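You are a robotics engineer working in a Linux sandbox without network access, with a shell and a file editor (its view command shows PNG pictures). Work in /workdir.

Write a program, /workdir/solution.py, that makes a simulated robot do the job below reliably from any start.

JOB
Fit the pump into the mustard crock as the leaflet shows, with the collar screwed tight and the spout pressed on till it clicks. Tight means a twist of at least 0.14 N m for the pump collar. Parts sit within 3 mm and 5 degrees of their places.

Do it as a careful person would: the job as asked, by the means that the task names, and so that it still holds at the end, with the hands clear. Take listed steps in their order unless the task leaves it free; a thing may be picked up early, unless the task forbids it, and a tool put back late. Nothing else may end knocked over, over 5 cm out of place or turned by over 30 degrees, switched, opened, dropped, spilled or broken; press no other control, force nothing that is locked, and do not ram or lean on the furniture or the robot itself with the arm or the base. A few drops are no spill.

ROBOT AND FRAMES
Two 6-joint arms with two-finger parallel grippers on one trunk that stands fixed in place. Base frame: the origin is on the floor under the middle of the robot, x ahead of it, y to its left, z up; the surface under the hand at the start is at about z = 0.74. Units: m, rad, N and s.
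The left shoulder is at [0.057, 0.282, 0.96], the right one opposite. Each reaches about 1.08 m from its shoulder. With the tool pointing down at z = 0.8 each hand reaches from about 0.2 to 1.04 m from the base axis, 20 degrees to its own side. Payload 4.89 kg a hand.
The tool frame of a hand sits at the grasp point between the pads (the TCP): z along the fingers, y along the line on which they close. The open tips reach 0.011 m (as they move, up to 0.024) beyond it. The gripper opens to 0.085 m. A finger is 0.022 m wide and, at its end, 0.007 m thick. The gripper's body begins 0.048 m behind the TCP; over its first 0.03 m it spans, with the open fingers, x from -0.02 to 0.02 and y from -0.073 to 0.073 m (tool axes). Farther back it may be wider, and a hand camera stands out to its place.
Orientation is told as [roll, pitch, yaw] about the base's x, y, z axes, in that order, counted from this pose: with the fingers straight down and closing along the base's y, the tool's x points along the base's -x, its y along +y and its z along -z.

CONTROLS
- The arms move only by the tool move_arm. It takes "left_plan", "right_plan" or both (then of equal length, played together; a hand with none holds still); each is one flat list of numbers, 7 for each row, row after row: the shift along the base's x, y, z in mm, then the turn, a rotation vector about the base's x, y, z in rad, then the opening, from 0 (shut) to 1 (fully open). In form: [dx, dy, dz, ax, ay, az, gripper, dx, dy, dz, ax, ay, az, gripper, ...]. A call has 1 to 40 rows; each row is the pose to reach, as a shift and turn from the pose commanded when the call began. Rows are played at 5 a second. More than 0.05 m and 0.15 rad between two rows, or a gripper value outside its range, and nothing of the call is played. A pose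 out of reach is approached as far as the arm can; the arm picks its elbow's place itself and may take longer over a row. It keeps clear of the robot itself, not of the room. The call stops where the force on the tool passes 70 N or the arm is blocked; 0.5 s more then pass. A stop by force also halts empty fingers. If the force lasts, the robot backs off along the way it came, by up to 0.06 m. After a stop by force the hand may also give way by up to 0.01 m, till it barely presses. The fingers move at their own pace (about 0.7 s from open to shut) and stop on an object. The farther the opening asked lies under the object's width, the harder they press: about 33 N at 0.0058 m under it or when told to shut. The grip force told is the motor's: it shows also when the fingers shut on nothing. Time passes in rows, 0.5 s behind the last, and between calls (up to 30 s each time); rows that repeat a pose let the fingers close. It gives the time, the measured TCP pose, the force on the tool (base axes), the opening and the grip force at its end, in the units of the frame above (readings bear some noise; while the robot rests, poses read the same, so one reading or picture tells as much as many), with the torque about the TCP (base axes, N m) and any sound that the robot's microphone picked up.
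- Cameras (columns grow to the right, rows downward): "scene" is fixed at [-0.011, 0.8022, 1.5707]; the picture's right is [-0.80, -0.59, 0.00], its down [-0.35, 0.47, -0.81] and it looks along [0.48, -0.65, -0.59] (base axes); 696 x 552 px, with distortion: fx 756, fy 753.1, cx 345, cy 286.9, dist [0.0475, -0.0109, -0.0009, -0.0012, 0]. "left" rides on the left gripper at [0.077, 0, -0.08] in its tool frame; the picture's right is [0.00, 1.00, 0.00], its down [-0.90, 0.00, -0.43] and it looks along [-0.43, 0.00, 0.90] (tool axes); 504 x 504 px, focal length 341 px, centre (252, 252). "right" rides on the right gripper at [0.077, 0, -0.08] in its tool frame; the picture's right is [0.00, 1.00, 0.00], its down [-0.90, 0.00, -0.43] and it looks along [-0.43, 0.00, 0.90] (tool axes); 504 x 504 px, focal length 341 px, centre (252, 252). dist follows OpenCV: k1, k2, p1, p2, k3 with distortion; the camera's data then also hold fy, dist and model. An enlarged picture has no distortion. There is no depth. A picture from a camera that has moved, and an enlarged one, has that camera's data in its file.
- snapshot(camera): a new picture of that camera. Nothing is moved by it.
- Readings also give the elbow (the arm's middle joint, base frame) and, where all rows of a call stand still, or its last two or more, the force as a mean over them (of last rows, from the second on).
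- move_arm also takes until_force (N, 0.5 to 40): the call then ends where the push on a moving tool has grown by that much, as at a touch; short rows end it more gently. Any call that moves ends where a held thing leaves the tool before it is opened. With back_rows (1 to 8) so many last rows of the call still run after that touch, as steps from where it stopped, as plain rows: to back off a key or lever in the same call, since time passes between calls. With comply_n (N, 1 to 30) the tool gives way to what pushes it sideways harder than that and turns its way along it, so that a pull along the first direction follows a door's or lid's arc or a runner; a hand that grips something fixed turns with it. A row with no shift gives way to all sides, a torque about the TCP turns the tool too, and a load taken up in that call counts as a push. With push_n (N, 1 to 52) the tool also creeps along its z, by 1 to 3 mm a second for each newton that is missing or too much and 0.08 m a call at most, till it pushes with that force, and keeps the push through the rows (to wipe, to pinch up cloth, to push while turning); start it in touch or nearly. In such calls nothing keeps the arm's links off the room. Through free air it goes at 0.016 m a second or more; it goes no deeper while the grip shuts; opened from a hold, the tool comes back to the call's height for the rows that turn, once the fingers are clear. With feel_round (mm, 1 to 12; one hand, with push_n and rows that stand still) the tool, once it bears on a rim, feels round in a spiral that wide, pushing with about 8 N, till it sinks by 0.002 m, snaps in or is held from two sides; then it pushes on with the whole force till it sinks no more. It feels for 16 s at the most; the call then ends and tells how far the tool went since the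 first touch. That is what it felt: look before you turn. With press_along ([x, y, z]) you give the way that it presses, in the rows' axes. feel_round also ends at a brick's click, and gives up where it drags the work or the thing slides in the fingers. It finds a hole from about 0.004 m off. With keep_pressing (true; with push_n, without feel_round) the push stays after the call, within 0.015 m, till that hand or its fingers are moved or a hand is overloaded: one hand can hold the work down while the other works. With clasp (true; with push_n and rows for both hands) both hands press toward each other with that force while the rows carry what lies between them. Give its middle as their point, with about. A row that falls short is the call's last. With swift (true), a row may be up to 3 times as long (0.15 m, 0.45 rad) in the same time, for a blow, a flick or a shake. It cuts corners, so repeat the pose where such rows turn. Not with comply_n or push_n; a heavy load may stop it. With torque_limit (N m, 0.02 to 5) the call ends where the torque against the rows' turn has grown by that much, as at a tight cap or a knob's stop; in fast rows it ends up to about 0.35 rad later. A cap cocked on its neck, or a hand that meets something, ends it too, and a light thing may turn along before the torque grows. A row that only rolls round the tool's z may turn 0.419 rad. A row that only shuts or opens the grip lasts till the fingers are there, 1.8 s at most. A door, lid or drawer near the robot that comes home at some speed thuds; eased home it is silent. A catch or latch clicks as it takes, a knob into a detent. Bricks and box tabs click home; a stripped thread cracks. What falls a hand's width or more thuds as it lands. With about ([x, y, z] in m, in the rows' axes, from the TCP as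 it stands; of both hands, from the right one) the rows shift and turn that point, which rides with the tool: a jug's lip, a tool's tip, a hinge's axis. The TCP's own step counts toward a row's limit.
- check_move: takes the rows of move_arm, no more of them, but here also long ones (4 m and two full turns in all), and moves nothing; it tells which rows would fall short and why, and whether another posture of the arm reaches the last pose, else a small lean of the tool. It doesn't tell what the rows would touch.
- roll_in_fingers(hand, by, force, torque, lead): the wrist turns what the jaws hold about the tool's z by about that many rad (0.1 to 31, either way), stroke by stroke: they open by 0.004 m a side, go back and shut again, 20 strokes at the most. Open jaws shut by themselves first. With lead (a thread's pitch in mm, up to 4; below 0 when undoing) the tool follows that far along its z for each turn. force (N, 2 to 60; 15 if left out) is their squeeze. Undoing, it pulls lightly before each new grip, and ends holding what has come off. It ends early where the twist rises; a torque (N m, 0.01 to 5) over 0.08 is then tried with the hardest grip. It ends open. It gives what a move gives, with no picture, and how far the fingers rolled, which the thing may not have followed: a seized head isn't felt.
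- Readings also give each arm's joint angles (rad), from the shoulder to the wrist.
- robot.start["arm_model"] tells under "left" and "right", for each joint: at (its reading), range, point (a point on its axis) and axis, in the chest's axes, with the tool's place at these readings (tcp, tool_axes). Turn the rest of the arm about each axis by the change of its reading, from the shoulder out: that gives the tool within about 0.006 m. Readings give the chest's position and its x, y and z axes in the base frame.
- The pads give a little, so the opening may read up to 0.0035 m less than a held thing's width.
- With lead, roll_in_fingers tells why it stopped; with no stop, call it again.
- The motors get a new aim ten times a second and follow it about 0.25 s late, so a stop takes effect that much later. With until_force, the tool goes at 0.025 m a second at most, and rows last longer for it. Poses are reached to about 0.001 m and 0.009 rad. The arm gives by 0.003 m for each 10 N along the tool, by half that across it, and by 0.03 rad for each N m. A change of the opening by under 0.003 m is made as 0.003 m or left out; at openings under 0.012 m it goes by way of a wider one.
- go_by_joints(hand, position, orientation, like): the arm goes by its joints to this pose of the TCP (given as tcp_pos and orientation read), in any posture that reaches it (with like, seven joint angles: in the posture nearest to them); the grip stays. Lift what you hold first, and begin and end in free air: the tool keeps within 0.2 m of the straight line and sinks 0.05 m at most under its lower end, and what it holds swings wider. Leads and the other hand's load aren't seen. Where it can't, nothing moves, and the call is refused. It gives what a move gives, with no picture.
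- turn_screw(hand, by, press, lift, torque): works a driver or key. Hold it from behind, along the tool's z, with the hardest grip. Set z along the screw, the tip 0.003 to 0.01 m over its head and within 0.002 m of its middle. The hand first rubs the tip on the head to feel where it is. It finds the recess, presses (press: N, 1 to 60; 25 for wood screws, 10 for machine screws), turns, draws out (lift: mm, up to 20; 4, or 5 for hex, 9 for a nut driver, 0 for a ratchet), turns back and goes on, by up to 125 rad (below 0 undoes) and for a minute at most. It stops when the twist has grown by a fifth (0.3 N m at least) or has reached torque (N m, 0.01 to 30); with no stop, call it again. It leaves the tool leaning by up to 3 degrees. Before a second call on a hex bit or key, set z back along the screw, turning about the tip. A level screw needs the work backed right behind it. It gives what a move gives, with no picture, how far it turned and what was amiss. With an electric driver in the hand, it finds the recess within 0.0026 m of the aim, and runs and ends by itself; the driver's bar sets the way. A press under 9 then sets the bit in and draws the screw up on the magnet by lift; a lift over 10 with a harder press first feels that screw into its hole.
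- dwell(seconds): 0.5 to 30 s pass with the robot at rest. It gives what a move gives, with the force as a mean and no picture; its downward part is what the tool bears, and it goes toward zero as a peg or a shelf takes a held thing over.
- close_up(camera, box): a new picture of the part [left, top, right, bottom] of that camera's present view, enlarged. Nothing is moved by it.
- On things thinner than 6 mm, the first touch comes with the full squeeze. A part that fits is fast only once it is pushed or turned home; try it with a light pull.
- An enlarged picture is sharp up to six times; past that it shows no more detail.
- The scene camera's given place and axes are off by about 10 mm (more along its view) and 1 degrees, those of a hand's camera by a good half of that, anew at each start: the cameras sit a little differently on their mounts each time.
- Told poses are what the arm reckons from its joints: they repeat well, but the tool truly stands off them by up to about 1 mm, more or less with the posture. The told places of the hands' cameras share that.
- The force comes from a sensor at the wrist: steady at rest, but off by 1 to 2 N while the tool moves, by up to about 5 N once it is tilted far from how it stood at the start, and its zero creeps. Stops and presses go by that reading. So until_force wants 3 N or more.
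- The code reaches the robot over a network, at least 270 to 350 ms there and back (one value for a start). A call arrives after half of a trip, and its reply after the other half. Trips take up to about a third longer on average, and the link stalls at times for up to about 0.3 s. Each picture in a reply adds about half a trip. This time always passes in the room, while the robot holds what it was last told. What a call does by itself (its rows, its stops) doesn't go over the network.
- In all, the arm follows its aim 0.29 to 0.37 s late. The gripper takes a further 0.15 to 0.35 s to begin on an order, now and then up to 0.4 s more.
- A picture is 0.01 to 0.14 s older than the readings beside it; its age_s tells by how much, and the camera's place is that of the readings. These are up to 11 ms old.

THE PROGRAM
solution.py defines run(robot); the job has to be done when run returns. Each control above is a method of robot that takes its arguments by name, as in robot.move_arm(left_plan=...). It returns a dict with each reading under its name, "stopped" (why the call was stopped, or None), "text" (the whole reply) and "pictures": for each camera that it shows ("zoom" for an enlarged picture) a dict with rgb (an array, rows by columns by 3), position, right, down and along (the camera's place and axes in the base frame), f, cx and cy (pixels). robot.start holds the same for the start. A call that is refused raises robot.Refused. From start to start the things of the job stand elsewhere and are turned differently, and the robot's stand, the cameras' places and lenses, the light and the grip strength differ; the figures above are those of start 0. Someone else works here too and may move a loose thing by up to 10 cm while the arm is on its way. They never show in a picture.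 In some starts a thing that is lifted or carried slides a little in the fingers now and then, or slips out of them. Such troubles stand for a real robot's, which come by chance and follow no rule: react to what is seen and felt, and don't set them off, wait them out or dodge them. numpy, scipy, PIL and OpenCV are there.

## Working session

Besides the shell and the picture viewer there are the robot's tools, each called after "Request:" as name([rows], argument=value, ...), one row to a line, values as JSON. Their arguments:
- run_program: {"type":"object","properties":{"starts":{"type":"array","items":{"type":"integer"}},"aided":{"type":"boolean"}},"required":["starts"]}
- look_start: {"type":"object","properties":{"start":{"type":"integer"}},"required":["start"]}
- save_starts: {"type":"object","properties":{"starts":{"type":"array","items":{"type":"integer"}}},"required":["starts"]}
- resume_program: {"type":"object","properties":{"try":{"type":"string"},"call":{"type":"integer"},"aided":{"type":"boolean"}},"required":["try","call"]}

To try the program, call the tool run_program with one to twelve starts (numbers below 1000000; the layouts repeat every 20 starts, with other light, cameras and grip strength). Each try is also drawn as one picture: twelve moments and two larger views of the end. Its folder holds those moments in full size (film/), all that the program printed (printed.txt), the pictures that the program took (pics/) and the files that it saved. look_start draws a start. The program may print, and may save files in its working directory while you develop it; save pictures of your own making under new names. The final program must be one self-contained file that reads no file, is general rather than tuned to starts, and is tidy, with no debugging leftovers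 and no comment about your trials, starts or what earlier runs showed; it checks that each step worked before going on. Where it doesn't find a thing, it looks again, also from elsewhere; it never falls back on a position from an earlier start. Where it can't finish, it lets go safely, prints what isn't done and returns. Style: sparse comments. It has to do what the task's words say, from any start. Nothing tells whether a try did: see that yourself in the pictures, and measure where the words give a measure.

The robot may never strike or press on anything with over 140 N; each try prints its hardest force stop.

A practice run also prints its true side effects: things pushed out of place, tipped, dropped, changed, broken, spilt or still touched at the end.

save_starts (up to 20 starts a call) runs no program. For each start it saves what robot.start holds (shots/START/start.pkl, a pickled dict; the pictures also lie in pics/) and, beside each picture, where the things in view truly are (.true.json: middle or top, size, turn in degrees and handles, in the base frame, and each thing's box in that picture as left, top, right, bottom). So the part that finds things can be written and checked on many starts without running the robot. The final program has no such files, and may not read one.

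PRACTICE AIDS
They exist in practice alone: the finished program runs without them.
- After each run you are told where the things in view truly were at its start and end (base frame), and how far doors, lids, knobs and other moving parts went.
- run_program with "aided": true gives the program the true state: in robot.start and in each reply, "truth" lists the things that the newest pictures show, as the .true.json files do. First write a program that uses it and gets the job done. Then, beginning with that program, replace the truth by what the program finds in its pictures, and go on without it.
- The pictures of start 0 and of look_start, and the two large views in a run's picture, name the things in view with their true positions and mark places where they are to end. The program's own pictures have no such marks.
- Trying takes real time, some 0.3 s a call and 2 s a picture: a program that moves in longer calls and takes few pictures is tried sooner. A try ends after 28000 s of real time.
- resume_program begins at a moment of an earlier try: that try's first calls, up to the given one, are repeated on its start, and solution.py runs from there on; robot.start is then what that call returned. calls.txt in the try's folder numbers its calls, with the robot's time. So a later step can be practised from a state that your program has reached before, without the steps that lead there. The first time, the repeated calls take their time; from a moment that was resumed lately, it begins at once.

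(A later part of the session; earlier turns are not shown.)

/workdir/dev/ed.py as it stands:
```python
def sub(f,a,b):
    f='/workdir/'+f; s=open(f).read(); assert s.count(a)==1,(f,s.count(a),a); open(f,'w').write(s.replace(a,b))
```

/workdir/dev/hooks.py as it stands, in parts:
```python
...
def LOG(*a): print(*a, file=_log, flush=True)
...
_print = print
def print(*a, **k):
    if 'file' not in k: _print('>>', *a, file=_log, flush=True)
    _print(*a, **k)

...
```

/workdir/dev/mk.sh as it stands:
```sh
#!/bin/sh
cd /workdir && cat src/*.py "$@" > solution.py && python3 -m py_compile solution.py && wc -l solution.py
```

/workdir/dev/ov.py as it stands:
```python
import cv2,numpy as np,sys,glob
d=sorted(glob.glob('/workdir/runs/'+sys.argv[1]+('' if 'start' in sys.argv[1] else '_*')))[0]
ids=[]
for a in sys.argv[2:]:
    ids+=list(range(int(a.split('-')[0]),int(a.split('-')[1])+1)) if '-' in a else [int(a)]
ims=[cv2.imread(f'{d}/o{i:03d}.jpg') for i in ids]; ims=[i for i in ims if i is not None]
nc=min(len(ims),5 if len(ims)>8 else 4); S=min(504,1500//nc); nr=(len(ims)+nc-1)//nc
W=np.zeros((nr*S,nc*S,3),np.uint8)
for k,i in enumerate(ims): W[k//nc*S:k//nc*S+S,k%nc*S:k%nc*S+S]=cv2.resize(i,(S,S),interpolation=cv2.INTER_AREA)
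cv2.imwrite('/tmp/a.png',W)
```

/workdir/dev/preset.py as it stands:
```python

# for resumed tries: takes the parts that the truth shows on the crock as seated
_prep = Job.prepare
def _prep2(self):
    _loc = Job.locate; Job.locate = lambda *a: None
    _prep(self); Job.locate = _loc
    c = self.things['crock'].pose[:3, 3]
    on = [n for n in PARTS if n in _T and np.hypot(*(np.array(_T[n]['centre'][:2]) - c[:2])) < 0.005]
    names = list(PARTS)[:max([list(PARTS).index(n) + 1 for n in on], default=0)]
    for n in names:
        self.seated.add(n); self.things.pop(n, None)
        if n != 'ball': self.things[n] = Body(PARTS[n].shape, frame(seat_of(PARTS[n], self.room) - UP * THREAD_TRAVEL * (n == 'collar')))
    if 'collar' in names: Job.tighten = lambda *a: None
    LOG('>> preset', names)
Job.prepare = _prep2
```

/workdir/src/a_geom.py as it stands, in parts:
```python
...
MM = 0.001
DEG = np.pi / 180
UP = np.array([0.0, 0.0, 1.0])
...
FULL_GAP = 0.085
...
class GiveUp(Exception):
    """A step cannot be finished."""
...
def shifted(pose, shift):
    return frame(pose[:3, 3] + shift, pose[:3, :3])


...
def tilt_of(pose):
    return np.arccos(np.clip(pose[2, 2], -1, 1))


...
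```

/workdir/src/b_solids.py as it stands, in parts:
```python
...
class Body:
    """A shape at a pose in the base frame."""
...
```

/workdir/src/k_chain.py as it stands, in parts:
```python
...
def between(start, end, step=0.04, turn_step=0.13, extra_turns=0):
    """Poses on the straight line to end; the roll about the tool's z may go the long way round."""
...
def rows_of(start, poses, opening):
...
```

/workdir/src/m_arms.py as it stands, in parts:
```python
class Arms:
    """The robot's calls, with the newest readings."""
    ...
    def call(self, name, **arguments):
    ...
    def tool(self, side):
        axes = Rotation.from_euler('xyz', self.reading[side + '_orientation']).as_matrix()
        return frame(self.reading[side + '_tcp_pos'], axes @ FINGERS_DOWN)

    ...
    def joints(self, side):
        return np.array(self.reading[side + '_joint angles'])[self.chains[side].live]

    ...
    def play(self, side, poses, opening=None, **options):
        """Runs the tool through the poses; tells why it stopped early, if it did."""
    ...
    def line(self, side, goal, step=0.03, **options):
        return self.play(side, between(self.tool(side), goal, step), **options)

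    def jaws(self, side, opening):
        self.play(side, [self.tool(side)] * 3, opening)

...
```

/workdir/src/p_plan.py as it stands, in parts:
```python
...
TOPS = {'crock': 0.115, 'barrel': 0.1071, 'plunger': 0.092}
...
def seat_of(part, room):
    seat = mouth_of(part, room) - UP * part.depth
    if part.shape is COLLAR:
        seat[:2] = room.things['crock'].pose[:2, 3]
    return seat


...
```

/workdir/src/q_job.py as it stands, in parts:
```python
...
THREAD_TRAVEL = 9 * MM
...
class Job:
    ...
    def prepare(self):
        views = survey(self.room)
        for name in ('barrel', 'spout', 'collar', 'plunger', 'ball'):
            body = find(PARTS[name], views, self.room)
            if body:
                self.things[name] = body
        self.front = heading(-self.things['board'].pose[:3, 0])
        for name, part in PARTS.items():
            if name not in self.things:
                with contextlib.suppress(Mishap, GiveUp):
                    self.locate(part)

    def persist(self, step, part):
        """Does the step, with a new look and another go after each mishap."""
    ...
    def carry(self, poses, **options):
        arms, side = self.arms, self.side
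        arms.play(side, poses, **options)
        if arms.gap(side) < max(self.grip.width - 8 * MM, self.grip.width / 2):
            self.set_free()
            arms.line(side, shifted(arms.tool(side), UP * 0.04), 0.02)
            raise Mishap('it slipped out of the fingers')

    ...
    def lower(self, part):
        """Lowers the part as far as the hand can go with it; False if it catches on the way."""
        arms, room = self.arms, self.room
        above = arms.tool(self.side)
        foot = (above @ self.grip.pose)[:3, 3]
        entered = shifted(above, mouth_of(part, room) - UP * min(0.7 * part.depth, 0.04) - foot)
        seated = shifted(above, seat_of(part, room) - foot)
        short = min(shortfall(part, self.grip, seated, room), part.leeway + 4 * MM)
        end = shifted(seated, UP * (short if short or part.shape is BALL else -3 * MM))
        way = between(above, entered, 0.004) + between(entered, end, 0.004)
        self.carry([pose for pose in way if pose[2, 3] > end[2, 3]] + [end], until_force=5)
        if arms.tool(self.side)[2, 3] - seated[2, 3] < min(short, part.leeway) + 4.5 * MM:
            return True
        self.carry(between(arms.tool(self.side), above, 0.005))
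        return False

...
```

Request:
resume_program(try="034_start608", call=65, aided=true)

```text
start 608: the program ran to its end; ended at 2101 s after 988 calls; force stops 0; side effects: none; picture: runs/035_start608/film.png
truly, at the start (base frame, m): pump barrel middle [0.739, 0.124, 0.805], turned 95.0 degrees; valve ball middle [0.582, 0.075, 0.767], turned -90.0 degrees; pump plunger middle [0.629, 0.067, 0.798], turned 86.0 degrees; pump collar middle [0.748, -0.203, 0.769], turned -85.0 degrees; pump spout middle [0.597, -0.195, 0.767], turned 53.0 degrees; mustard crock middle [0.642, -0.065, 0.809], turned -90.0 degrees; blue prep board middle [0.642, -0.065, 0.771], turned -90.0 degrees
truly, at the end (base frame, m): pump barrel middle [0.687, 0.051, 0.825], turned -92.0 degrees; valve ball middle [0.582, 0.075, 0.767], turned -90.0 degrees; pump plunger middle [0.629, 0.067, 0.798], turned 86.0 degrees; pump collar middle [0.748, -0.203, 0.769], turned -85.0 degrees; pump spout middle [0.597, -0.195, 0.767], turned 53.0 degrees
barrel: it is not where it was
barrel: it caught on the way in
barrel: it caught on the way in
barrel: it caught on the way in
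barrel: it caught on the way in
barrel: it caught on the way in
barrel: it caught on the way in
barrel: it caught on the way in
barrel: it caught on the way in
barrel: it caught on the way in
Stopped: the barrel went wrong too often. Not done: fit the barrel, fit the ball, fit the plunger, fit the collar, screw the collar tight, fit the spout, press the spout on
```

Request:
resume_program(try="034_start611", call=153, aided=true)

```text
start 611: the program ran to its end; ended at 887 s after 282 calls; force stops 0; side effects: none; picture: runs/036_start611/film.png
truly, at the start (base frame, m): pump barrel middle [0.646, 0.193, 0.805], turned -130.0 degrees; valve ball middle [0.532, 0.075, 0.767], turned -90.0 degrees; pump plunger middle [0.513, 0.153, 0.798], turned -96.0 degrees; pump collar middle [0.684, -0.267, 0.769], turned 84.0 degrees; pump spout middle [0.43, -0.001, 0.752], turned -96.0 degrees; mustard crock middle [0.592, -0.065, 0.809], turned -90.0 degrees; mustard pump leaflet middle [0.863, -0.072, 0.873], turned -88.0 degrees; blue prep board middle [0.592, -0.065, 0.771], turned -90.0 degrees
truly, at the end (base frame, m): pump barrel middle [0.592, -0.066, 0.828], turned -123.0 degrees; pump plunger middle [0.592, -0.066, 0.873], turned -97.0 degrees; pump collar middle [0.592, -0.065, 0.872], turned 136.0 degrees; pump spout middle [0.568, -0.065, 0.92], turned -90.0 degrees
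collar: it is not where it was
The pump is fitted.
```

```bash
cd /workdir; head -50 runs/035_start608/log.txt | cut -c1-200; python3 dev/ov.py 035_start608 3-12
```

```text
found crock err [ 0.1 -0.4  0.7] tilt 0.0/0
found barrel err [ 0.5  2.6 -1.4] tilt 85.0/105
found ball err [-0.4 -0.4  0.1] tilt 0.0/0
found plunger err [-0.  -0.3  0.2] tilt 0.0/0
found collar err [ 0.2 -0.6  0.7] tilt 0.0/0
found spout err [-0.3 -0.9  0.2] tilt 0.0/0 yaw -0.2
>> preset []
plan barrel left w31 open 51 pick lean 21 x [-0.2 -0.9 -0.2] z [-0.2  0.3 -0.9] place lean 70 2.2s
  glance o0 barrel m0.45 e0.31 err [ 0.9  4.2 -1.6] tilt 85.1/105
  grasp it is not where it was gap 51.2
>> barrel: it is not where it was
  measure o1 seat barrel 2 m0.20 moved [-18.7  -1.1  -1.3] 11 off [-18.9  -0.9  -1.3] err [ -52.4 -116.6    1.8] tilt 10.9/105 | guide [ 0.3 -0.5  0.7]  e0.72
  looked again None err [ 0.3 -0.5  0.7] tilt 0.1/0 []
>> confirm find07 0.51 err [ 1.4  9.3 -6. ] tilt 78.7/105
>> confirm find08 0.82 err [ 0.1 -0.9 -0.4] tilt 105.9/105
located barrel None err [ 0.1 -0.9 -0.4] tilt 105.9/105 [685.9  50.2 824.5]
plan barrel left w31 open 51 pick lean 36 x [-0.1 -0.8  0.6] z [-0.1 -0.6 -0.8] place lean 70 7.6s
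  glance o3 barrel m0.92 e0.89 err [-0.3  0.2  0. ] tilt 105.6/105
  glance o4 barrel m0.89 e0.87 err [-0.1  0.1  0.4] tilt 105.5/105
  grasp None gap 29.9
  measure o5 held barrel 2 m0.79 moved [0.  0.4 0.6] 1 off [ 0.1  1.1 45.2] err [-0.6  0.2 -1. ] tilt 0.9/1 | guide [ 0.2 -1.1  0.7]  e0.82
  measure o7 held barrel 2 m0.80 moved [ 0.  -0.5  0.4] 0 off [0.8 0.  7.5] err [ 0.2 -0.6 -0.7] tilt 0.3/0 | guide [ 0.4 -1.5  0.7]  e0.71
  lower False [634.2 -75.4 953. ]
  measure o9 held barrel 2 m0.81 moved [ 0.1 -0.2 -0.1] 0 off [ 0.5 -0.5  7.8] err [ 0.2 -0.5 -0.4] tilt 0.2/0 | guide [ 0.3 -1.6  0.7]  e0.70
  lower False [634.2 -74.8 951.7]
  measure o11 held barrel 2 m0.80 moved [0.1 0.  0.1] 0 off [0.5 0.1 6.7] err [ 0.1  0.2 -0.6] tilt 0.1/0 | guide [ 0.4 -1.6  0.7]  e0.71
  lower False [633.1 -75.5 952.1]
  measure o13 held barrel 2 m0.82 moved [ 0.1 -0.1 -0.1] 0 off [ 0.1 -1.   7. ] err [ 0.3 -0.7 -0.2] tilt 0.4/0 | guide [ 0.3 -1.6  0.7]  e0.71
  lower False [633.3 -75.2 952.1]
  measure o15 held barrel 2 m0.81 moved [-0.  -0.   0.1] 0 off [-0.3 -0.3  7. ] err [ 0.3 -0.2 -1.2] tilt 0.1/0 | guide [ 0.2 -1.7  0.7]  e0.71
  lower False [633.  -75.7 952.6]
>> barrel: it caught on the way in
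  measure o17 seat barrel 2 m0.19 moved [-15.4   0.6  -2.2] 9 off [-14.7  -0.   -2.2] err [ -50.6 -115.1    1.2] tilt 9.1/105 | guide [-0.3 -0.4  0.7]  e0.71
  looked again None err [-0.3 -0.4  0.7] tilt 0.1/0 []
>> confirm find10 0.50 err [ 1.1  8.7 -0.6] tilt 72.4/105
>> confirm find11 0.83 err [ 0.4 -0.8 -0. ] tilt 105.9/105
located barrel None err [ 0.4 -0.8 -0. ] tilt 105.9/105 [686.2  49.3 824.9]
plan barrel left w31 open 51 pick lean 36 x [-0.1 -0.8  0.6] z [-0.1 -0.6 -0.8] place lean 70 7.8s
  glance o19 barrel m0.92 e0.89 err [-0.2  0.3  0.6] tilt 105.7/105
  glance o20 barrel m0.90 e0.88 err [-0.2  0.5  0.9] tilt 105.6/105
  grasp None gap 29.9
  measure o21 held barrel 2 m0.79 moved [0.6 0.2 1.1] 0 off [ 0.8  0.8 46.2] err [-0.9 -0.1 -1.1] tilt 0.6/1 | guide [-0.1 -1.   0.7]  e0.83
  measure o23 held barrel 2 m0.81 moved [ 0.4 -0.4  0.7] 0 off [-0.4  1.   7.1] err [ 0.1  0.1 -1.2] tilt 0.1/0 | guide [ 0.4 -1.6  0.7]  e0.73
  lower False [632.8 -76.5 951.8]
  measure o25 held barrel 2 m0.80 moved [ 0.  -0.  -0.1] 0 off [-0.6 -0.6  7.4] err [ 0.2  0.2 -0.8] tilt 0.4/0 | guide [ 0.3 -1.7  0.7]  e0.70
  lower False [632.5 -75.7 950.6]
  measure o27 held barrel 2 m0.81 moved [-0.   0.1 -0. ] 0 off [-0.6 -0.2  6.2] err [-0.  -0.1 -1. ] tilt 0.0/0 | guide [ 0.4 -1.6  0.7]  e0.72
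  lower False [633.1 -76.1 951.8]
  measure o29 held barrel 2 m0.81 moved [-0.1 -0.2 -0.1] 0 off [ 0.1 -0.6  7.4] err [-0.6 -0.6 -0.9] tilt 0.1/0 | guide [ 0.2 -1.9  0.7]  e0.69
  lower False [633.4 -75.8 951.5]
```

View /tmp/a.png

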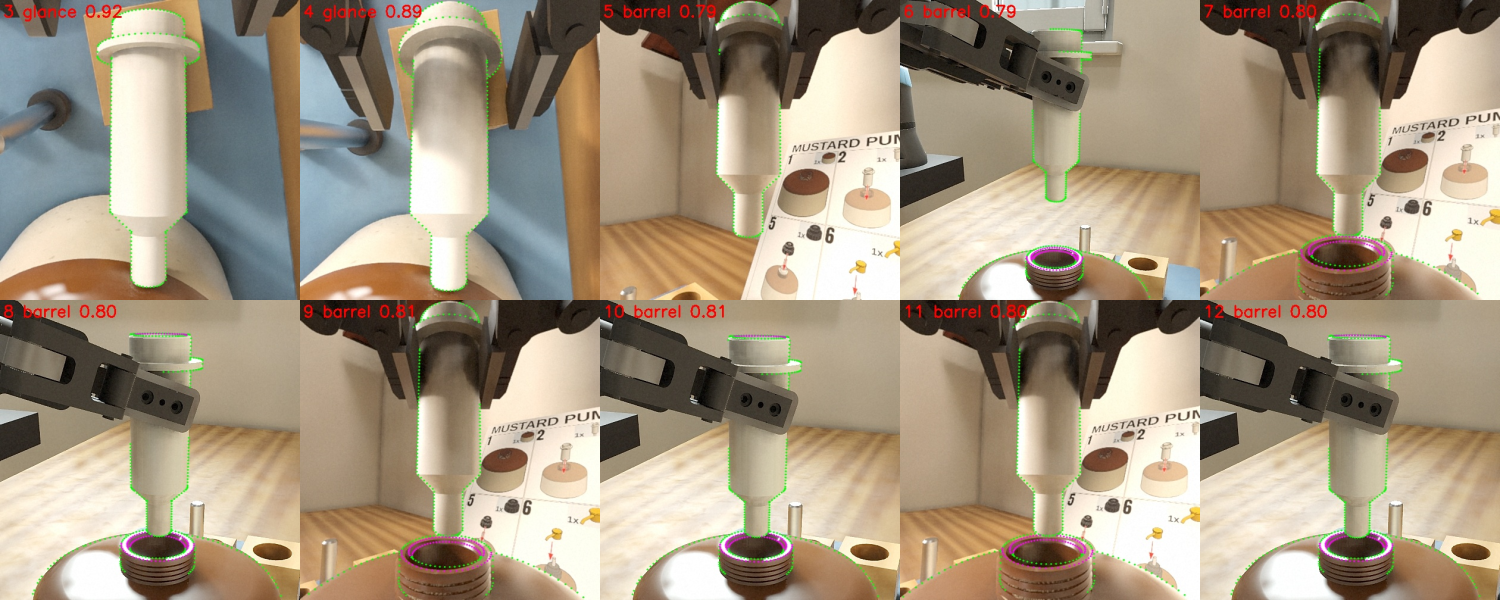

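```bash
cd /workdir; cat >> dev/hooks.py <<'E'
_play = Arms.play
def _play2(self, side, poses, opening=None, **o):
    r = _play(self, side, poses, opening, **o)
    if r and o.get('until_force') in (5, 6): LOG('   touch', r[:60], 'at', self.tool(side)[:3, 3] * 1000, 'goal', poses[-1][:3, 3] * 1000, self.reading[side + '_force'], self.reading[side + '_ft_torque'])
    return r
Arms.play = _play2
E
cat > /tmp/stop.py <<'E'

_low = Job.lower
def _low2(self, part):
    r = _low(self, part)
    if not r: LOG('axes', self.arms.tool(self.side)[:3, :3].T.ravel(), self.arms.joints(self.side)); raise GiveUp('x')
    return r
Job.lower = _low2
E
dev/mk.sh dev/hooks.py /tmp/stop.py
```

```text
1883 solution.py
```

Request:
resume_program(try="034_start608", call=65, aided=true)

```text
start 608: the program ran to its end; ended at 596 s after 233 calls; force stops 0; side effects: none; picture: runs/037_start608/film.png
truly, at the start (base frame, m): pump barrel middle [0.739, 0.124, 0.805], turned 95.0 degrees; valve ball middle [0.582, 0.075, 0.767], turned -90.0 degrees; pump plunger middle [0.629, 0.067, 0.798], turned 86.0 degrees; pump collar middle [0.748, -0.203, 0.769], turned -85.0 degrees; pump spout middle [0.597, -0.195, 0.767], turned 53.0 degrees; mustard crock middle [0.642, -0.065, 0.809], turned -90.0 degrees; blue prep board middle [0.642, -0.065, 0.771], turned -90.0 degrees
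truly, at the end (base frame, m): pump barrel middle [0.686, 0.051, 0.825], turned -93.0 degrees; pump plunger middle [0.629, 0.067, 0.798], turned 86.0 degrees; pump collar middle [0.748, -0.203, 0.769], turned -85.0 degrees; pump spout middle [0.597, -0.195, 0.767], turned 53.0 degrees
Stopped: x. Not done: fit the barrel, fit the ball, fit the plunger, fit the collar, screw the collar tight, fit the spout, press the spout on
```

```bash
cd /workdir; tail -12 runs/037_start608/log.txt | cut -c1-250
```

```text
plan barrel left w31 open 51 pick lean 36 x [-0.1 -0.8  0.6] z [-0.1 -0.6 -0.8] place lean 70 8.1s
  glance o0 barrel m0.91 e0.88 err [-0.5 -0.1  0.6] tilt 105.5/105
  glance o1 barrel m0.89 e0.88 err [-0.3  0.4  0.8] tilt 105.4/105
  grasp None gap 29.9
  measure o2 held barrel 2 m0.76 moved [-0.1  0.1  1.1] 0 off [-0.4  0.7 46.2] err [-0.4 -0.5 -1. ] tilt 0.4/0 | guide [-0.1 -0.8  0.8]  e0.79
  measure o4 held barrel 2 m0.79 moved [ 0.2 -0.6  0.3] 0 off [-0.8  0.5  7.4] err [-0.2 -0.4 -0.8] tilt 0.1/0 | guide [ 0.4 -1.5  0.8]  e0.75
   touch stopped in row 12 (left hand): the force on the tool changed at [633.7 -74.5 914.3] goal [633.3 -75.1 888.8] [-1.2, 1.3, 0.5] [0.01, 0.04, -0.13]
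  lower False [633.1 -75.3 952.1]
axes [-0.2 -0.2 -0.9 -0.7  0.7 -0.   0.7  0.7 -0.3] [0.8 0.9 1.2 1.9 2.8 1.7]
== barrel x at 569 s
>> Stopped: x. Not done: fit the barrel, fit the ball, fit the plunger, fit the collar, screw the collar tight, fit the spout, press the spout on
end [('barrel', [0.686, 0.051, 0.825], -93.0, 105), ('ball', [0.582, 0.075, 0.767], -90.0, 0), ('plunger', [0.629, 0.067, 0.798], 86.0, 0), ('collar', [0.748, -0.203, 0.769], -85.0, 0), ('spout', [0.597, -0.195, 0.767], 53.0, 0), ('crock', [0.642, -0
```

```bash
cd /workdir; cat > /tmp/e.py <<'E'
exec(open('/workdir/dev/ed.py').read())
sub('src/q_job.py',"""        self.carry([pose for pose in way if pose[2, 3] > end[2, 3]] + [end], until_force=5)
        if arms.tool(self.side)[2, 3] - seated[2, 3] < min(short, part.leeway) + 4.5 * MM:
            return True
        self.carry(between(arms.tool(self.side), above, 0.005))
""","""        way = [pose for pose in way if pose[2, 3] > end[2, 3]] + [end]
        for force in (5, 6, 8):
            self.carry(way, until_force=force)
            tool = arms.tool(self.side)
            if tool[2, 3] - seated[2, 3] < min(short, part.leeway) + 4.5 * MM:
                return True
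            # The hand has given way to the guide, so straight down from here is a better line.
            way = between(tool, shifted(tool, UP * (end[2, 3] - tool[2, 3])), 0.002)
        self.carry(between(tool, above, 0.005))
""")
E
python3 /tmp/e.py; sed -i "s/o.get('until_force') in (5, 6)/o.get('until_force') in (5, 6, 8)/" dev/hooks.py; dev/mk.sh dev/hooks.py dev/preset.py
```

```text
1896 solution.py
```

Request:
resume_program(try="034_start608", call=65, aided=true)

```text
start 608: the program ran to its end; ended at 933 s after 411 calls; force stops 0; side effects: none; picture: runs/038_start608/film.png
truly, at the start (base frame, m): pump barrel middle [0.739, 0.124, 0.805], turned 95.0 degrees; valve ball middle [0.582, 0.075, 0.767], turned -90.0 degrees; pump plunger middle [0.629, 0.067, 0.798], turned 86.0 degrees; pump collar middle [0.748, -0.203, 0.769], turned -85.0 degrees; pump spout middle [0.597, -0.195, 0.767], turned 53.0 degrees; mustard crock middle [0.642, -0.065, 0.809], turned -90.0 degrees; blue prep board middle [0.642, -0.065, 0.771], turned -90.0 degrees
truly, at the end (base frame, m): pump plunger middle [0.642, -0.065, 0.873], turned 86.0 degrees; pump collar middle [0.642, -0.065, 0.872], turned -79.0 degrees; pump spout middle [0.618, -0.065, 0.92], turned -90.0 degrees
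collar: it is not tight yet
collar: it is not tight yet
The pump is fitted.
```

Request:
resume_program(try="034_start610", call=465, aided=true)

```text
start 610: the program ran to its end; ended at 1370 s after 230 calls; force stops 0; side effects: none; picture: runs/039_start610/film.png
truly, at the start (base frame, m): pump barrel middle [0.67, 0.278, 0.805], turned -176.0 degrees; valve ball middle [0.582, 0.175, 0.767], turned -90.0 degrees; pump plunger middle [0.53, 0.209, 0.798], turned -1.0 degrees; pump collar middle [0.738, -0.16, 0.769], turned -13.0 degrees; pump spout middle [0.586, -0.153, 0.767], turned -151.0 degrees; mustard crock middle [0.642, 0.035, 0.809], turned -90.0 degrees; blue prep board middle [0.642, 0.035, 0.771], turned -90.0 degrees
truly, at the end (base frame, m): pump plunger middle [0.642, 0.035, 0.873], turned -7.0 degrees; pump collar middle [0.642, 0.035, 0.872], turned -7.0 degrees; pump spout middle [0.618, 0.035, 0.92], turned -90.0 degrees
spout: it has to be laid down for another grip
spout: it is not where it was
The pump is fitted.
```

```bash
cd /workdir; grep -E "touch|lower|^>>|^==|^plan" runs/038_start608/log.txt | cut -c1-220; echo; grep -E "touch|lower|^>>|^==|^plan|grasp" runs/039_start610/log.txt | cut -c1-220
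```

```text
>> preset []
>> confirm find06 0.50 err [ 1.2  8.9 -6.5] tilt 80.1/105
>> confirm find07 0.85 err [-0.  -1.2 -1. ] tilt 106.0/105
plan barrel left w31 open 51 pick lean 36 x [-0.1 -0.8  0.6] z [-0.1 -0.6 -0.8] place lean 70 8.3s
   touch stopped in row 12 (left hand): the force on the tool changed at [633.7 -74.4 914.9] goal [633.5 -74.8 887.5] [-1.4, 2.1, 0.0] [0.06, -0.05, -0.21]
   touch stopped in row 3 (left hand): the force on the tool changed  at [633.4 -74.2 914.5] goal [633.7 -74.4 887.5] [-1.1, 0.8, -0.1] [0.05, -0.07, -0.16]
   touch stopped in row 4 (left hand): the force on the tool changed  at [633.5 -74.4 914.6] goal [633.4 -74.2 887.5] [-2.3, 1.4, 0.4] [0.11, -0.08, -0.2]
  lower False [633.  -74.9 951.1]
   touch stopped in row 12 (left hand): the force on the tool changed at [633.3 -74.9 915.4] goal [633.5 -75.  887.4] [-1.6, 1.3, 0.0] [0.12, -0.1, -0.17]
   touch stopped in row 4 (left hand): the force on the tool changed  at [633.2 -74.4 914.5] goal [633.3 -74.9 887.4] [-1.2, 1.1, -0.6] [0.1, -0.13, -0.21]
   touch stopped in row 14 (left hand): the force on the tool changed at [632.8 -74.1 891.9] goal [633.2 -74.4 887.4] [-2.4, 2.5, -0.5] [0.07, -0.04, -0.27]
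== barrel None at 407 s
plan ball left w16 open 36 pick lean 11 x [-1.   0.  -0.2] z [ 0.2  0.  -1. ] place lean 11 1.1s
== ball None at 467 s
plan plunger left w12 open 32 pick lean 0 x [-1.  0.  0.] z [ 0.  0. -1.] place lean 0 1.0s
   touch stopped in row 17 (left hand): the force on the tool changed at [641.  -65.3 918.9] goal [641.2 -65.5 914.5] [1.0, 0.4, 0.7] [-0.06, 0.08, 0.0]
== plunger None at 515 s
plan collar right w55 open 75 pick lean 0 x [-1.  0.  0.] z [ 0.  0. -1.] place lean 0 0.8s
   touch stopped in row 17 (right hand): the force on the tool change at [641.3 -64.8 887.3] goal [641.7 -64.9 882. ] [0.2, -0.1, 0.8] [-0.02, 0.0, -0.01]
== collar None at 569 s
>> collar: it is not tight yet
>> collar: it is not tight yet
== collar None at 824 s
plan spout right w36 open 56 pick lean 25 x [-0.4  0.8  0.4] z [-0.2  0.4 -0.9] place lean 25 0.3s
   touch stopped in row 7 (right hand): the force on the tool changed at [640.7 -64.8 944.2] goal [640.2 -64.4 937.9] [-0.6, -0.5, 0.8] [0.11, -0.2, 0.05]
== spout None at 886 s
== spout None at 922 s
>> The pump is fitted.

>> preset ['barrel', 'ball', 'plunger', 'collar']
== barrel None at 996 s
== ball None at 996 s
== plunger None at 996 s
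== collar None at 996 s
  grasp None gap 54.4
== collar None at 1058 s
plan none spout 0.0s
>> lay spout right w30 pick lean 34 tilt 86 [425.1 -94.7 785.3] 0.2s
  grasp None gap 30.1
>> spout: it has to be laid down for another grip
>> confirm find06 0.87 err [-0.   0.3 -0.6] tilt 0.0/0 yaw 0.3
>> confirm find07 0.87 err [-0.   0.4 -0.6] tilt 0.0/0 yaw 0.3
plan spout right w36 open 56 pick lean 0 x [-1.  -0.1  0. ] z [ 0.  0. -1.] place lean 0 0.4s
   touch stopped in row 10 (right hand): the force on the tool change at [423.3 -88.8 776.6] goal [423.3 -88.8 773.4] [0.3, -0.5, 1.7] [0.05, 0.02, 0.01]
  grasp it is not where it was gap 57.3
>> spout: it is not where it was
>> confirm find09 0.87 err [-0.2  0.5 -0.6] tilt 0.0/0 yaw 0.2
>> confirm find10 0.87 err [-0.2  0.5 -0.6] tilt 0.0/0 yaw 0.2
plan spout right w36 open 56 pick lean 0 x [-1. -0.  0.] z [ 0.  0. -1.] place lean 0 0.4s
  grasp None gap 34.6
   touch stopped in row 7 (right hand): the force on the tool changed at [641.3  35.2 939.4] goal [641.1  35.4 936.2] [0.4, -0.7, 1.7] [0.1, 0.06, 0.01]
== spout None at 1321 s
  grasp None gap 35.5
== spout None at 1358 s
>> The pump is fitted.
```

```bash
cd /workdir; grep -A45 "== collar None at 569" runs/038_start608/log.txt | cut -c1-200; echo; grep -B3 -A12 "at \[423.3 -88.8" runs/039_start610/log.txt | cut -c1-200
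```

```text
== collar None at 569 s
  glance o33 collar m0.80 e0.83 err [ 0.3 -0.1 -0.2] tilt 0.3/0
  glance o34 collar m0.85 e0.86 err [ 0.3 -0.4 -0.2] tilt 0.5/0
  grasp None gap 55.6
   roll -2.99  [642.3 -65.2 885.7] [-1.7, -1.2, -0.2] 0.0
   roll -3.00  [642.4 -65.  884. ] [0.4, -0.5, -0.4] 0.01
   roll -3.00  [642.4 -65.  882.8] [0.0, -0.5, -0.5] 0.0
   roll -2.99  [642.2 -65.2 881.1] [0.3, -0.7, -0.3] -0.01
   roll -2.99  [642.1 -65.  880.1] [0.6, -0.6, 0.0] 0.0
   roll -3.00  [642.3 -65.1 878.3] [0.5, -0.5, -0.1] 0.03
   roll -0.52 torque grew by the amount asked; th [642.1 -65.  878.2] [0.1, -0.8, -0.1] -0.13
   roll -0.17 torque grew by the amount asked; th [642.1 -65.  878.2] [0.2, -0.7, 0.0] -0.16
  measure o35 seat collar 2 m0.87 moved [-0.1 -0.1 -6.5] 0 off [ 0.1  0.4 -6.5] err [ 0.1 -0.1  0.1] tilt 0.5/0 | guide [-0.1  1.2 -1.6]  e0.83
>> collar: it is not tight yet
  measure o37 seat collar 2 m0.85 moved [-0.3  0.8 -6.8] 1 off [ 0.3  0.1 -6.8] err [ 0.  -0.  -0.2] tilt 0.6/0 | guide [-0.2  0.1 -1.6]  e0.72
  looked again None err [-0.5 -0.1  0.6] tilt 0.0/0 ['ball', 'barrel', 'collar', 'plunger']
  glance o39 collar m0.78 e0.83 err [ 0.2 -0.1  0. ] tilt 0.4/0
  glance o40 collar m0.86 e0.87 err [ 0.4 -0.   0.1] tilt 0.5/0
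  grasp None gap 55.9
   roll -0.01 torque grew by the amount asked; th [642.4 -64.7 878. ] [0.2, -0.7, 0.5] -0.23
   roll -0.02 torque grew by the amount asked; th [642.2 -64.7 877.3] [0.3, -0.6, -0.2] -0.19
  measure o41 seat collar 2 m0.88 moved [ 0.5 -0.1 -6.4] 0 off [ 0.   0.1 -6.4] err [ 0.1 -0.1  0.2] tilt 0.5/0 | guide [-0.2  1.2 -1.6]  e0.77
>> collar: it is not tight yet
  measure o43 seat collar 2 m0.87 moved [-0.6  0.7 -6.9] 1 off [ 0.4  0.1 -6.9] err [-0.2 -0.1 -0.3] tilt 0.6/0 | guide [-0.5 -0.  -1.6]  e0.74
  looked again None err [-0.8 -0.1  0.6] tilt 0.0/0 ['ball', 'barrel', 'collar', 'plunger']
  glance o45 collar m0.78 e0.83 err [ 0.3 -0.1 -0. ] tilt 0.4/0
  glance o46 collar m0.87 e0.89 err [ 0.4 -0.   0.1] tilt 0.5/0
  grasp None gap 55.9
   roll -0.01 torque grew by the amount asked; th [642.3 -64.7 878. ] [0.1, -0.5, 0.0] -0.23
   roll -0.02 torque grew by the amount asked; th [642.3 -64.7 878.2] [-0.1, -0.6, -0.3] -0.26
  measure o47 seat collar 2 m0.87 moved [ 0.8  0.  -6.6] 0 off [-0.1  0.2 -6.6] err [ 0.  -0.   0.1] tilt 0.5/0 | guide [-0.2  1.4 -1.6]  e0.83
== collar None at 824 s
plan spout right w36 open 56 pick lean 25 x [-0.4  0.8  0.4] z [-0.2  0.4 -0.9] place lean 25 0.3s
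  glance o49 spout m0.93 e0.91 err [-0.1 -0.4  0.1] tilt 0.2/0 yaw -0.3
  glance o50 spout m0.93 e0.90 err [-0.1 -0.7  0.1] tilt 0.3/0 yaw -0.3
  grasp None gap 35.5
  measure o51 held spout 2 m0.84 moved [ 0.  -1.1  2.6] 7 off [ 0.1 -0.4 47.4] err [-0.5 -3.2  0.8] tilt 7.0/6 yaw 9.9 | guide [-0.1 -0.1 -1.6]  e0.81
  measure o53 held spout 2 m0.81 moved [-0.1  0.1 -0.6] 0 off [0.2 1.2 6.8] err [-0.4 -3.  -0.8] tilt 0.3/3 yaw 9.3 | guide [-0.1 -0.2 -1.6]  e0.84
   touch stopped in row 7 (right hand): the force on the tool changed at [640.7 -64.8 944.2] goal [640.2 -64.4 937.9] [-0.6, -0.5, 0.8] [0.11, -0.2, 0.05]
  measure o55 seat spout 2 m0.92 moved [-0.   0.4  2.8] 13 off [ 0.  -0.1  2.8] err [0.  0.3 1.4] tilt 0.4/0 yaw -0.4 | guide [-0.1  0.3 -1.6]  e0.85
== spout None at 886 s
  glance o57 spout m0.93 e0.91 err [ 0.3 -0.1  0.9] tilt 0.1/0 yaw -0.4
  glance o58 spout m0.93 e0.91 err [ 0.7 -0.4  0.8] tilt 0.2/0 yaw -0.4
  grasp None gap 35.5
   [913] stop right stopped in row 17 (right hand): the force on the tool changed by as mu snap [643.2 -64.7 939.6] [-0.7, -1.3, 1.1] -0.03
  measure o59 seat spout 2 m0.93 moved [-0.3 -0.2  1.6] 0 off [-0.2  0.4  1.6] err [0.2 0.  1.2] tilt 0.5/0 yaw 0.1 | guide [-0.2 -0.3 -1.6]  e0.84

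located spout None err [-0.   0.4 -0.6] tilt 0.0/0 yaw 0.3 [445.4 -92.3 754.4]
plan spout right w36 open 56 pick lean 0 x [-1.  -0.1  0. ] z [ 0.  0. -1.] place lean 0 0.4s
  glance o8 spout m0.87 e0.82 err [ 0.5  0.2 -0.6] tilt 0.2/0 yaw 0.2
   touch stopped in row 10 (right hand): the force on the tool change at [423.3 -88.8 776.6] goal [423.3 -88.8 773.4] [0.3, -0.5, 1.7] [0.05, 0.02, 0.01]
  glance o9 spout m0.04 e0.04 err [60.1 27.7  0.4] tilt 0.2/8 yaw 5.3
  grasp it is not where it was gap 57.3
>> spout: it is not where it was
  measure o10 seat spout 2 m0.08 moved [0.6 0.7 3. ] 1 off [0.5 1.1 3. ] err [227.3 155.1 168.9] tilt 1.1/0 yaw -165.2 | guide [ 0.3  0.1 -0.2]  e0.92
  looked again None err [-0.6  0.  -0.1] tilt 0.0/0 ['ball', 'barrel', 'collar', 'plunger']
>> confirm find09 0.87 err [-0.2  0.5 -0.6] tilt 0.0/0 yaw 0.2
>> confirm find10 0.87 err [-0.2  0.5 -0.6] tilt 0.0/0 yaw 0.2
located spout None err [-0.2  0.5 -0.6] tilt 0.0/0 yaw 0.2 [ 390.2 -118.1  754.4]
plan spout right w36 open 56 pick lean 0 x [-1. -0.  0.] z [ 0.  0. -1.] place lean 0 0.4s
  glance o12 spout m0.87 e0.82 err [ 0.1  0.5 -0.7] tilt 0.2/0 yaw 0.1
  glance o13 spout m0.89 e0.86 err [ 0.7  0.2 -0.5] tilt 0.3/0 yaw -0.0
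  grasp None gap 34.6
```

```bash
cd /workdir; python3 - <<'E'
import glob,re,numpy as np,collections
E=collections.defaultdict(list)
for f in glob.glob('runs/02[5-9]*/log.txt')+glob.glob('runs/03*/log.txt'):
    T=open(f).read(); m=re.search(r'found crock err \[(.*?)\]',T)
    if not m: continue
    c=float(m[1].split()[2]); E['crock'].append(c)
    for m in re.finditer(r'seat (\w+) \d m(\S+) moved .*? off \[(.*?)\] err \[(.*?)\]',T):
        if float(m[2])<0.6: continue
        off=float(m[3].split()[2]); e=float(m[4].split()[2]); n=m[1]+('_down' if m[1]=='collar' and off<-4 else '')
        if abs(e)>6: continue
        E[n+' err'].append(e); E[n+' err-crock'].append(e-c); E[n+' off'].append(off)
for k in sorted(E): v=np.array(E[k]); print(k,len(v),np.round([v.mean(),v.std(),v.min(),v.max()],1), np.round(np.percentile(v,[2,98]),1))
E
grep -n THREAD_TRAVEL src/*.py
```

```text
barrel err 57 [ 0.8  0.7 -1.1  2.1] [-0.6  1.9]
barrel err-crock 57 [-0.   0.5 -1.7  0.6] [-1.1  0.5]
barrel off 57 [-0.3  0.5 -2.   0.3] [-1.4  0.2]
collar err 51 [-0.1  0.4 -0.9  0.8] [-0.9  0.6]
collar err-crock 51 [-1.   0.2 -1.3 -0.6] [-1.3 -0.7]
collar off 51 [ 0.   0.4 -0.9  1.8] [-0.5  0.8]
collar_down err 56 [-0.   0.4 -0.9  1.2] [-0.8  0.7]
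collar_down err-crock 56 [-0.9  0.2 -1.5 -0.4] [-1.4 -0.5]
collar_down off 56 [-8.7  0.7 -9.7 -6.4] [-9.6 -6.5]
crock 63 [ 0.8  0.4 -0.1  1.9] [0.1 1.7]
plunger err 52 [ 0.7  0.6 -1.6  1.9] [-0.4  1.7]
plunger err-crock 52 [-0.2  0.5 -2.2  0.4] [-1.2  0.4]
plunger off 52 [ 0.2  0.5 -1.1  1.5] [-0.8  1.4]
spout err 105 [ 1.3  0.5 -0.2  2.8] [0.2 2.3]
spout err-crock 105 [ 0.4  0.3 -0.4  1.1] [-0.2  0.9]
spout off 105 [-0.1  0.9 -1.9  2.8] [-1.6  1.5]
src/q_job.py:8:THREAD_TRAVEL = 9 * MM
src/q_job.py:407:        if not tight or pose[2, 3] > seat_of(part, self.room)[2] - THREAD_TRAVEL + 2.5 * MM:
```

```bash
cd /workdir; cat > /tmp/e.py <<'E'
exec(open('/workdir/dev/ed.py').read())
sub('src/q_job.py',"THREAD_TRAVEL = 9 * MM","COLLAR_DOWN = 102.5 * MM")
sub('src/q_job.py',"pose[2, 3] > seat_of(part, self.room)[2] - THREAD_TRAVEL + 2.5 * MM:","pose[2, 3] - self.things['crock'].pose[2, 3] > COLLAR_DOWN + 2 * MM:")
sub('src/q_job.py',"""            if body:
                self.things[part.name] = body
                self.stale.discard(part.name)
                miss = body.pose[:3, 3] - seat_of(part, self.room)
                fits = miss[2] < 3 * MM and np.hypot(*miss[:2]) < 4 * MM and tilt_of(body.pose) < 5 * DEG
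""","""            if body:
                miss = body.pose[:3, 3] - seat_of(part, self.room)
                fits = miss[2] < 3 * MM and np.hypot(*miss[:2]) < 4 * MM and tilt_of(body.pose) < 5 * DEG
                if fits and part.name in TOPS:
                    # A seated guide's height is known better than it is seen.
                    body = Body(part.shape, shifted(body.pose, -UP * miss[2]))
                self.things[part.name] = body
                self.stale.discard(part.name)
""")
sub('src/q_job.py',"for force in (5, 6, 8):","for force in (5, 8, 11):")
sub('dev/preset.py',"THREAD_TRAVEL","0.009")
sub('dev/hooks.py',"in (5, 6, 8)","in (5, 6, 8, 11)")
E
python3 /tmp/e.py; cat > dev/slip2.py <<'E'

# drops the barrel (and sometimes the plunger) early in the lift, as the natural slips do, and ends early
exec_ranges = {'barrel': (0.035, 0.13), 'plunger': (0.02, 0.2)}
_rng = None; _left = {}
_carry = Job.carry
def _carry2(self, poses, **o):
    global _rng
    if _rng is None: _rng = np.random.default_rng(int(self.arms.robot.start['pictures']['left']['rgb'].sum()))
    n = self.held.name; arms, side = self.arms, self.side
    if n not in _left: _left[n] = _rng.uniform(*exec_ranges[n]) if n in exec_ranges else 99
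    poses = [p for a, b in zip([arms.tool(side)] + list(poses), poses) for p in between(a, b, 0.0121, 0.071)]
    d = np.cumsum(np.linalg.norm(np.diff([arms.tool(side)[:3, 3]] + [p[:3, 3] for p in poses], axis=0), axis=1))
    if d[-1] > _left[n]:
        k = int(np.argmax(d > _left[n])); _left[n] = 99
        if k > 3 and arms.play(side, poses[:k - 3]): return _carry(self, [arms.tool(side)])
        rest = poses[max(k - 3, 0):k + 4]; rest += rest[-1:] * 3
        plan = rows_of(arms.tool(side), rest, 0)
        for i in range(min(2, len(rest) - 3), len(rest)): plan[7 * i + 6] = (self.grip.width + 0.003) / FULL_GAP
        arms.call('move_arm', **{side + '_plan': plan})
        LOG('>> DROPPED', n, 'from', arms.tool(side)[:3, 3] * 1000)
        arms.jaws(side, 0); poses = [arms.tool(side)]
    else: _left[n] -= d[-1]
    return _carry(self, poses, **o)
Job.carry = _carry2
_per = Job.persist
def _per2(self, step, part):
    if part.name == 'collar': raise GiveUp('ENOUGH')
    return _per(self, step, part)
Job.persist = _per2
E
cat >> dev/hooks.py <<'E'
def print(*a, **k):
    if 'file' in k: return _print(*a, **k)
    _print('>>', *a, file=_log, flush=True)
    s = ' '.join(map(str, a))
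    if s.startswith(('Stopped', 'The ')): _print(s[:60])
E
dev/mk.sh dev/hooks.py dev/slip2.py
```

```text
1918 solution.py
```

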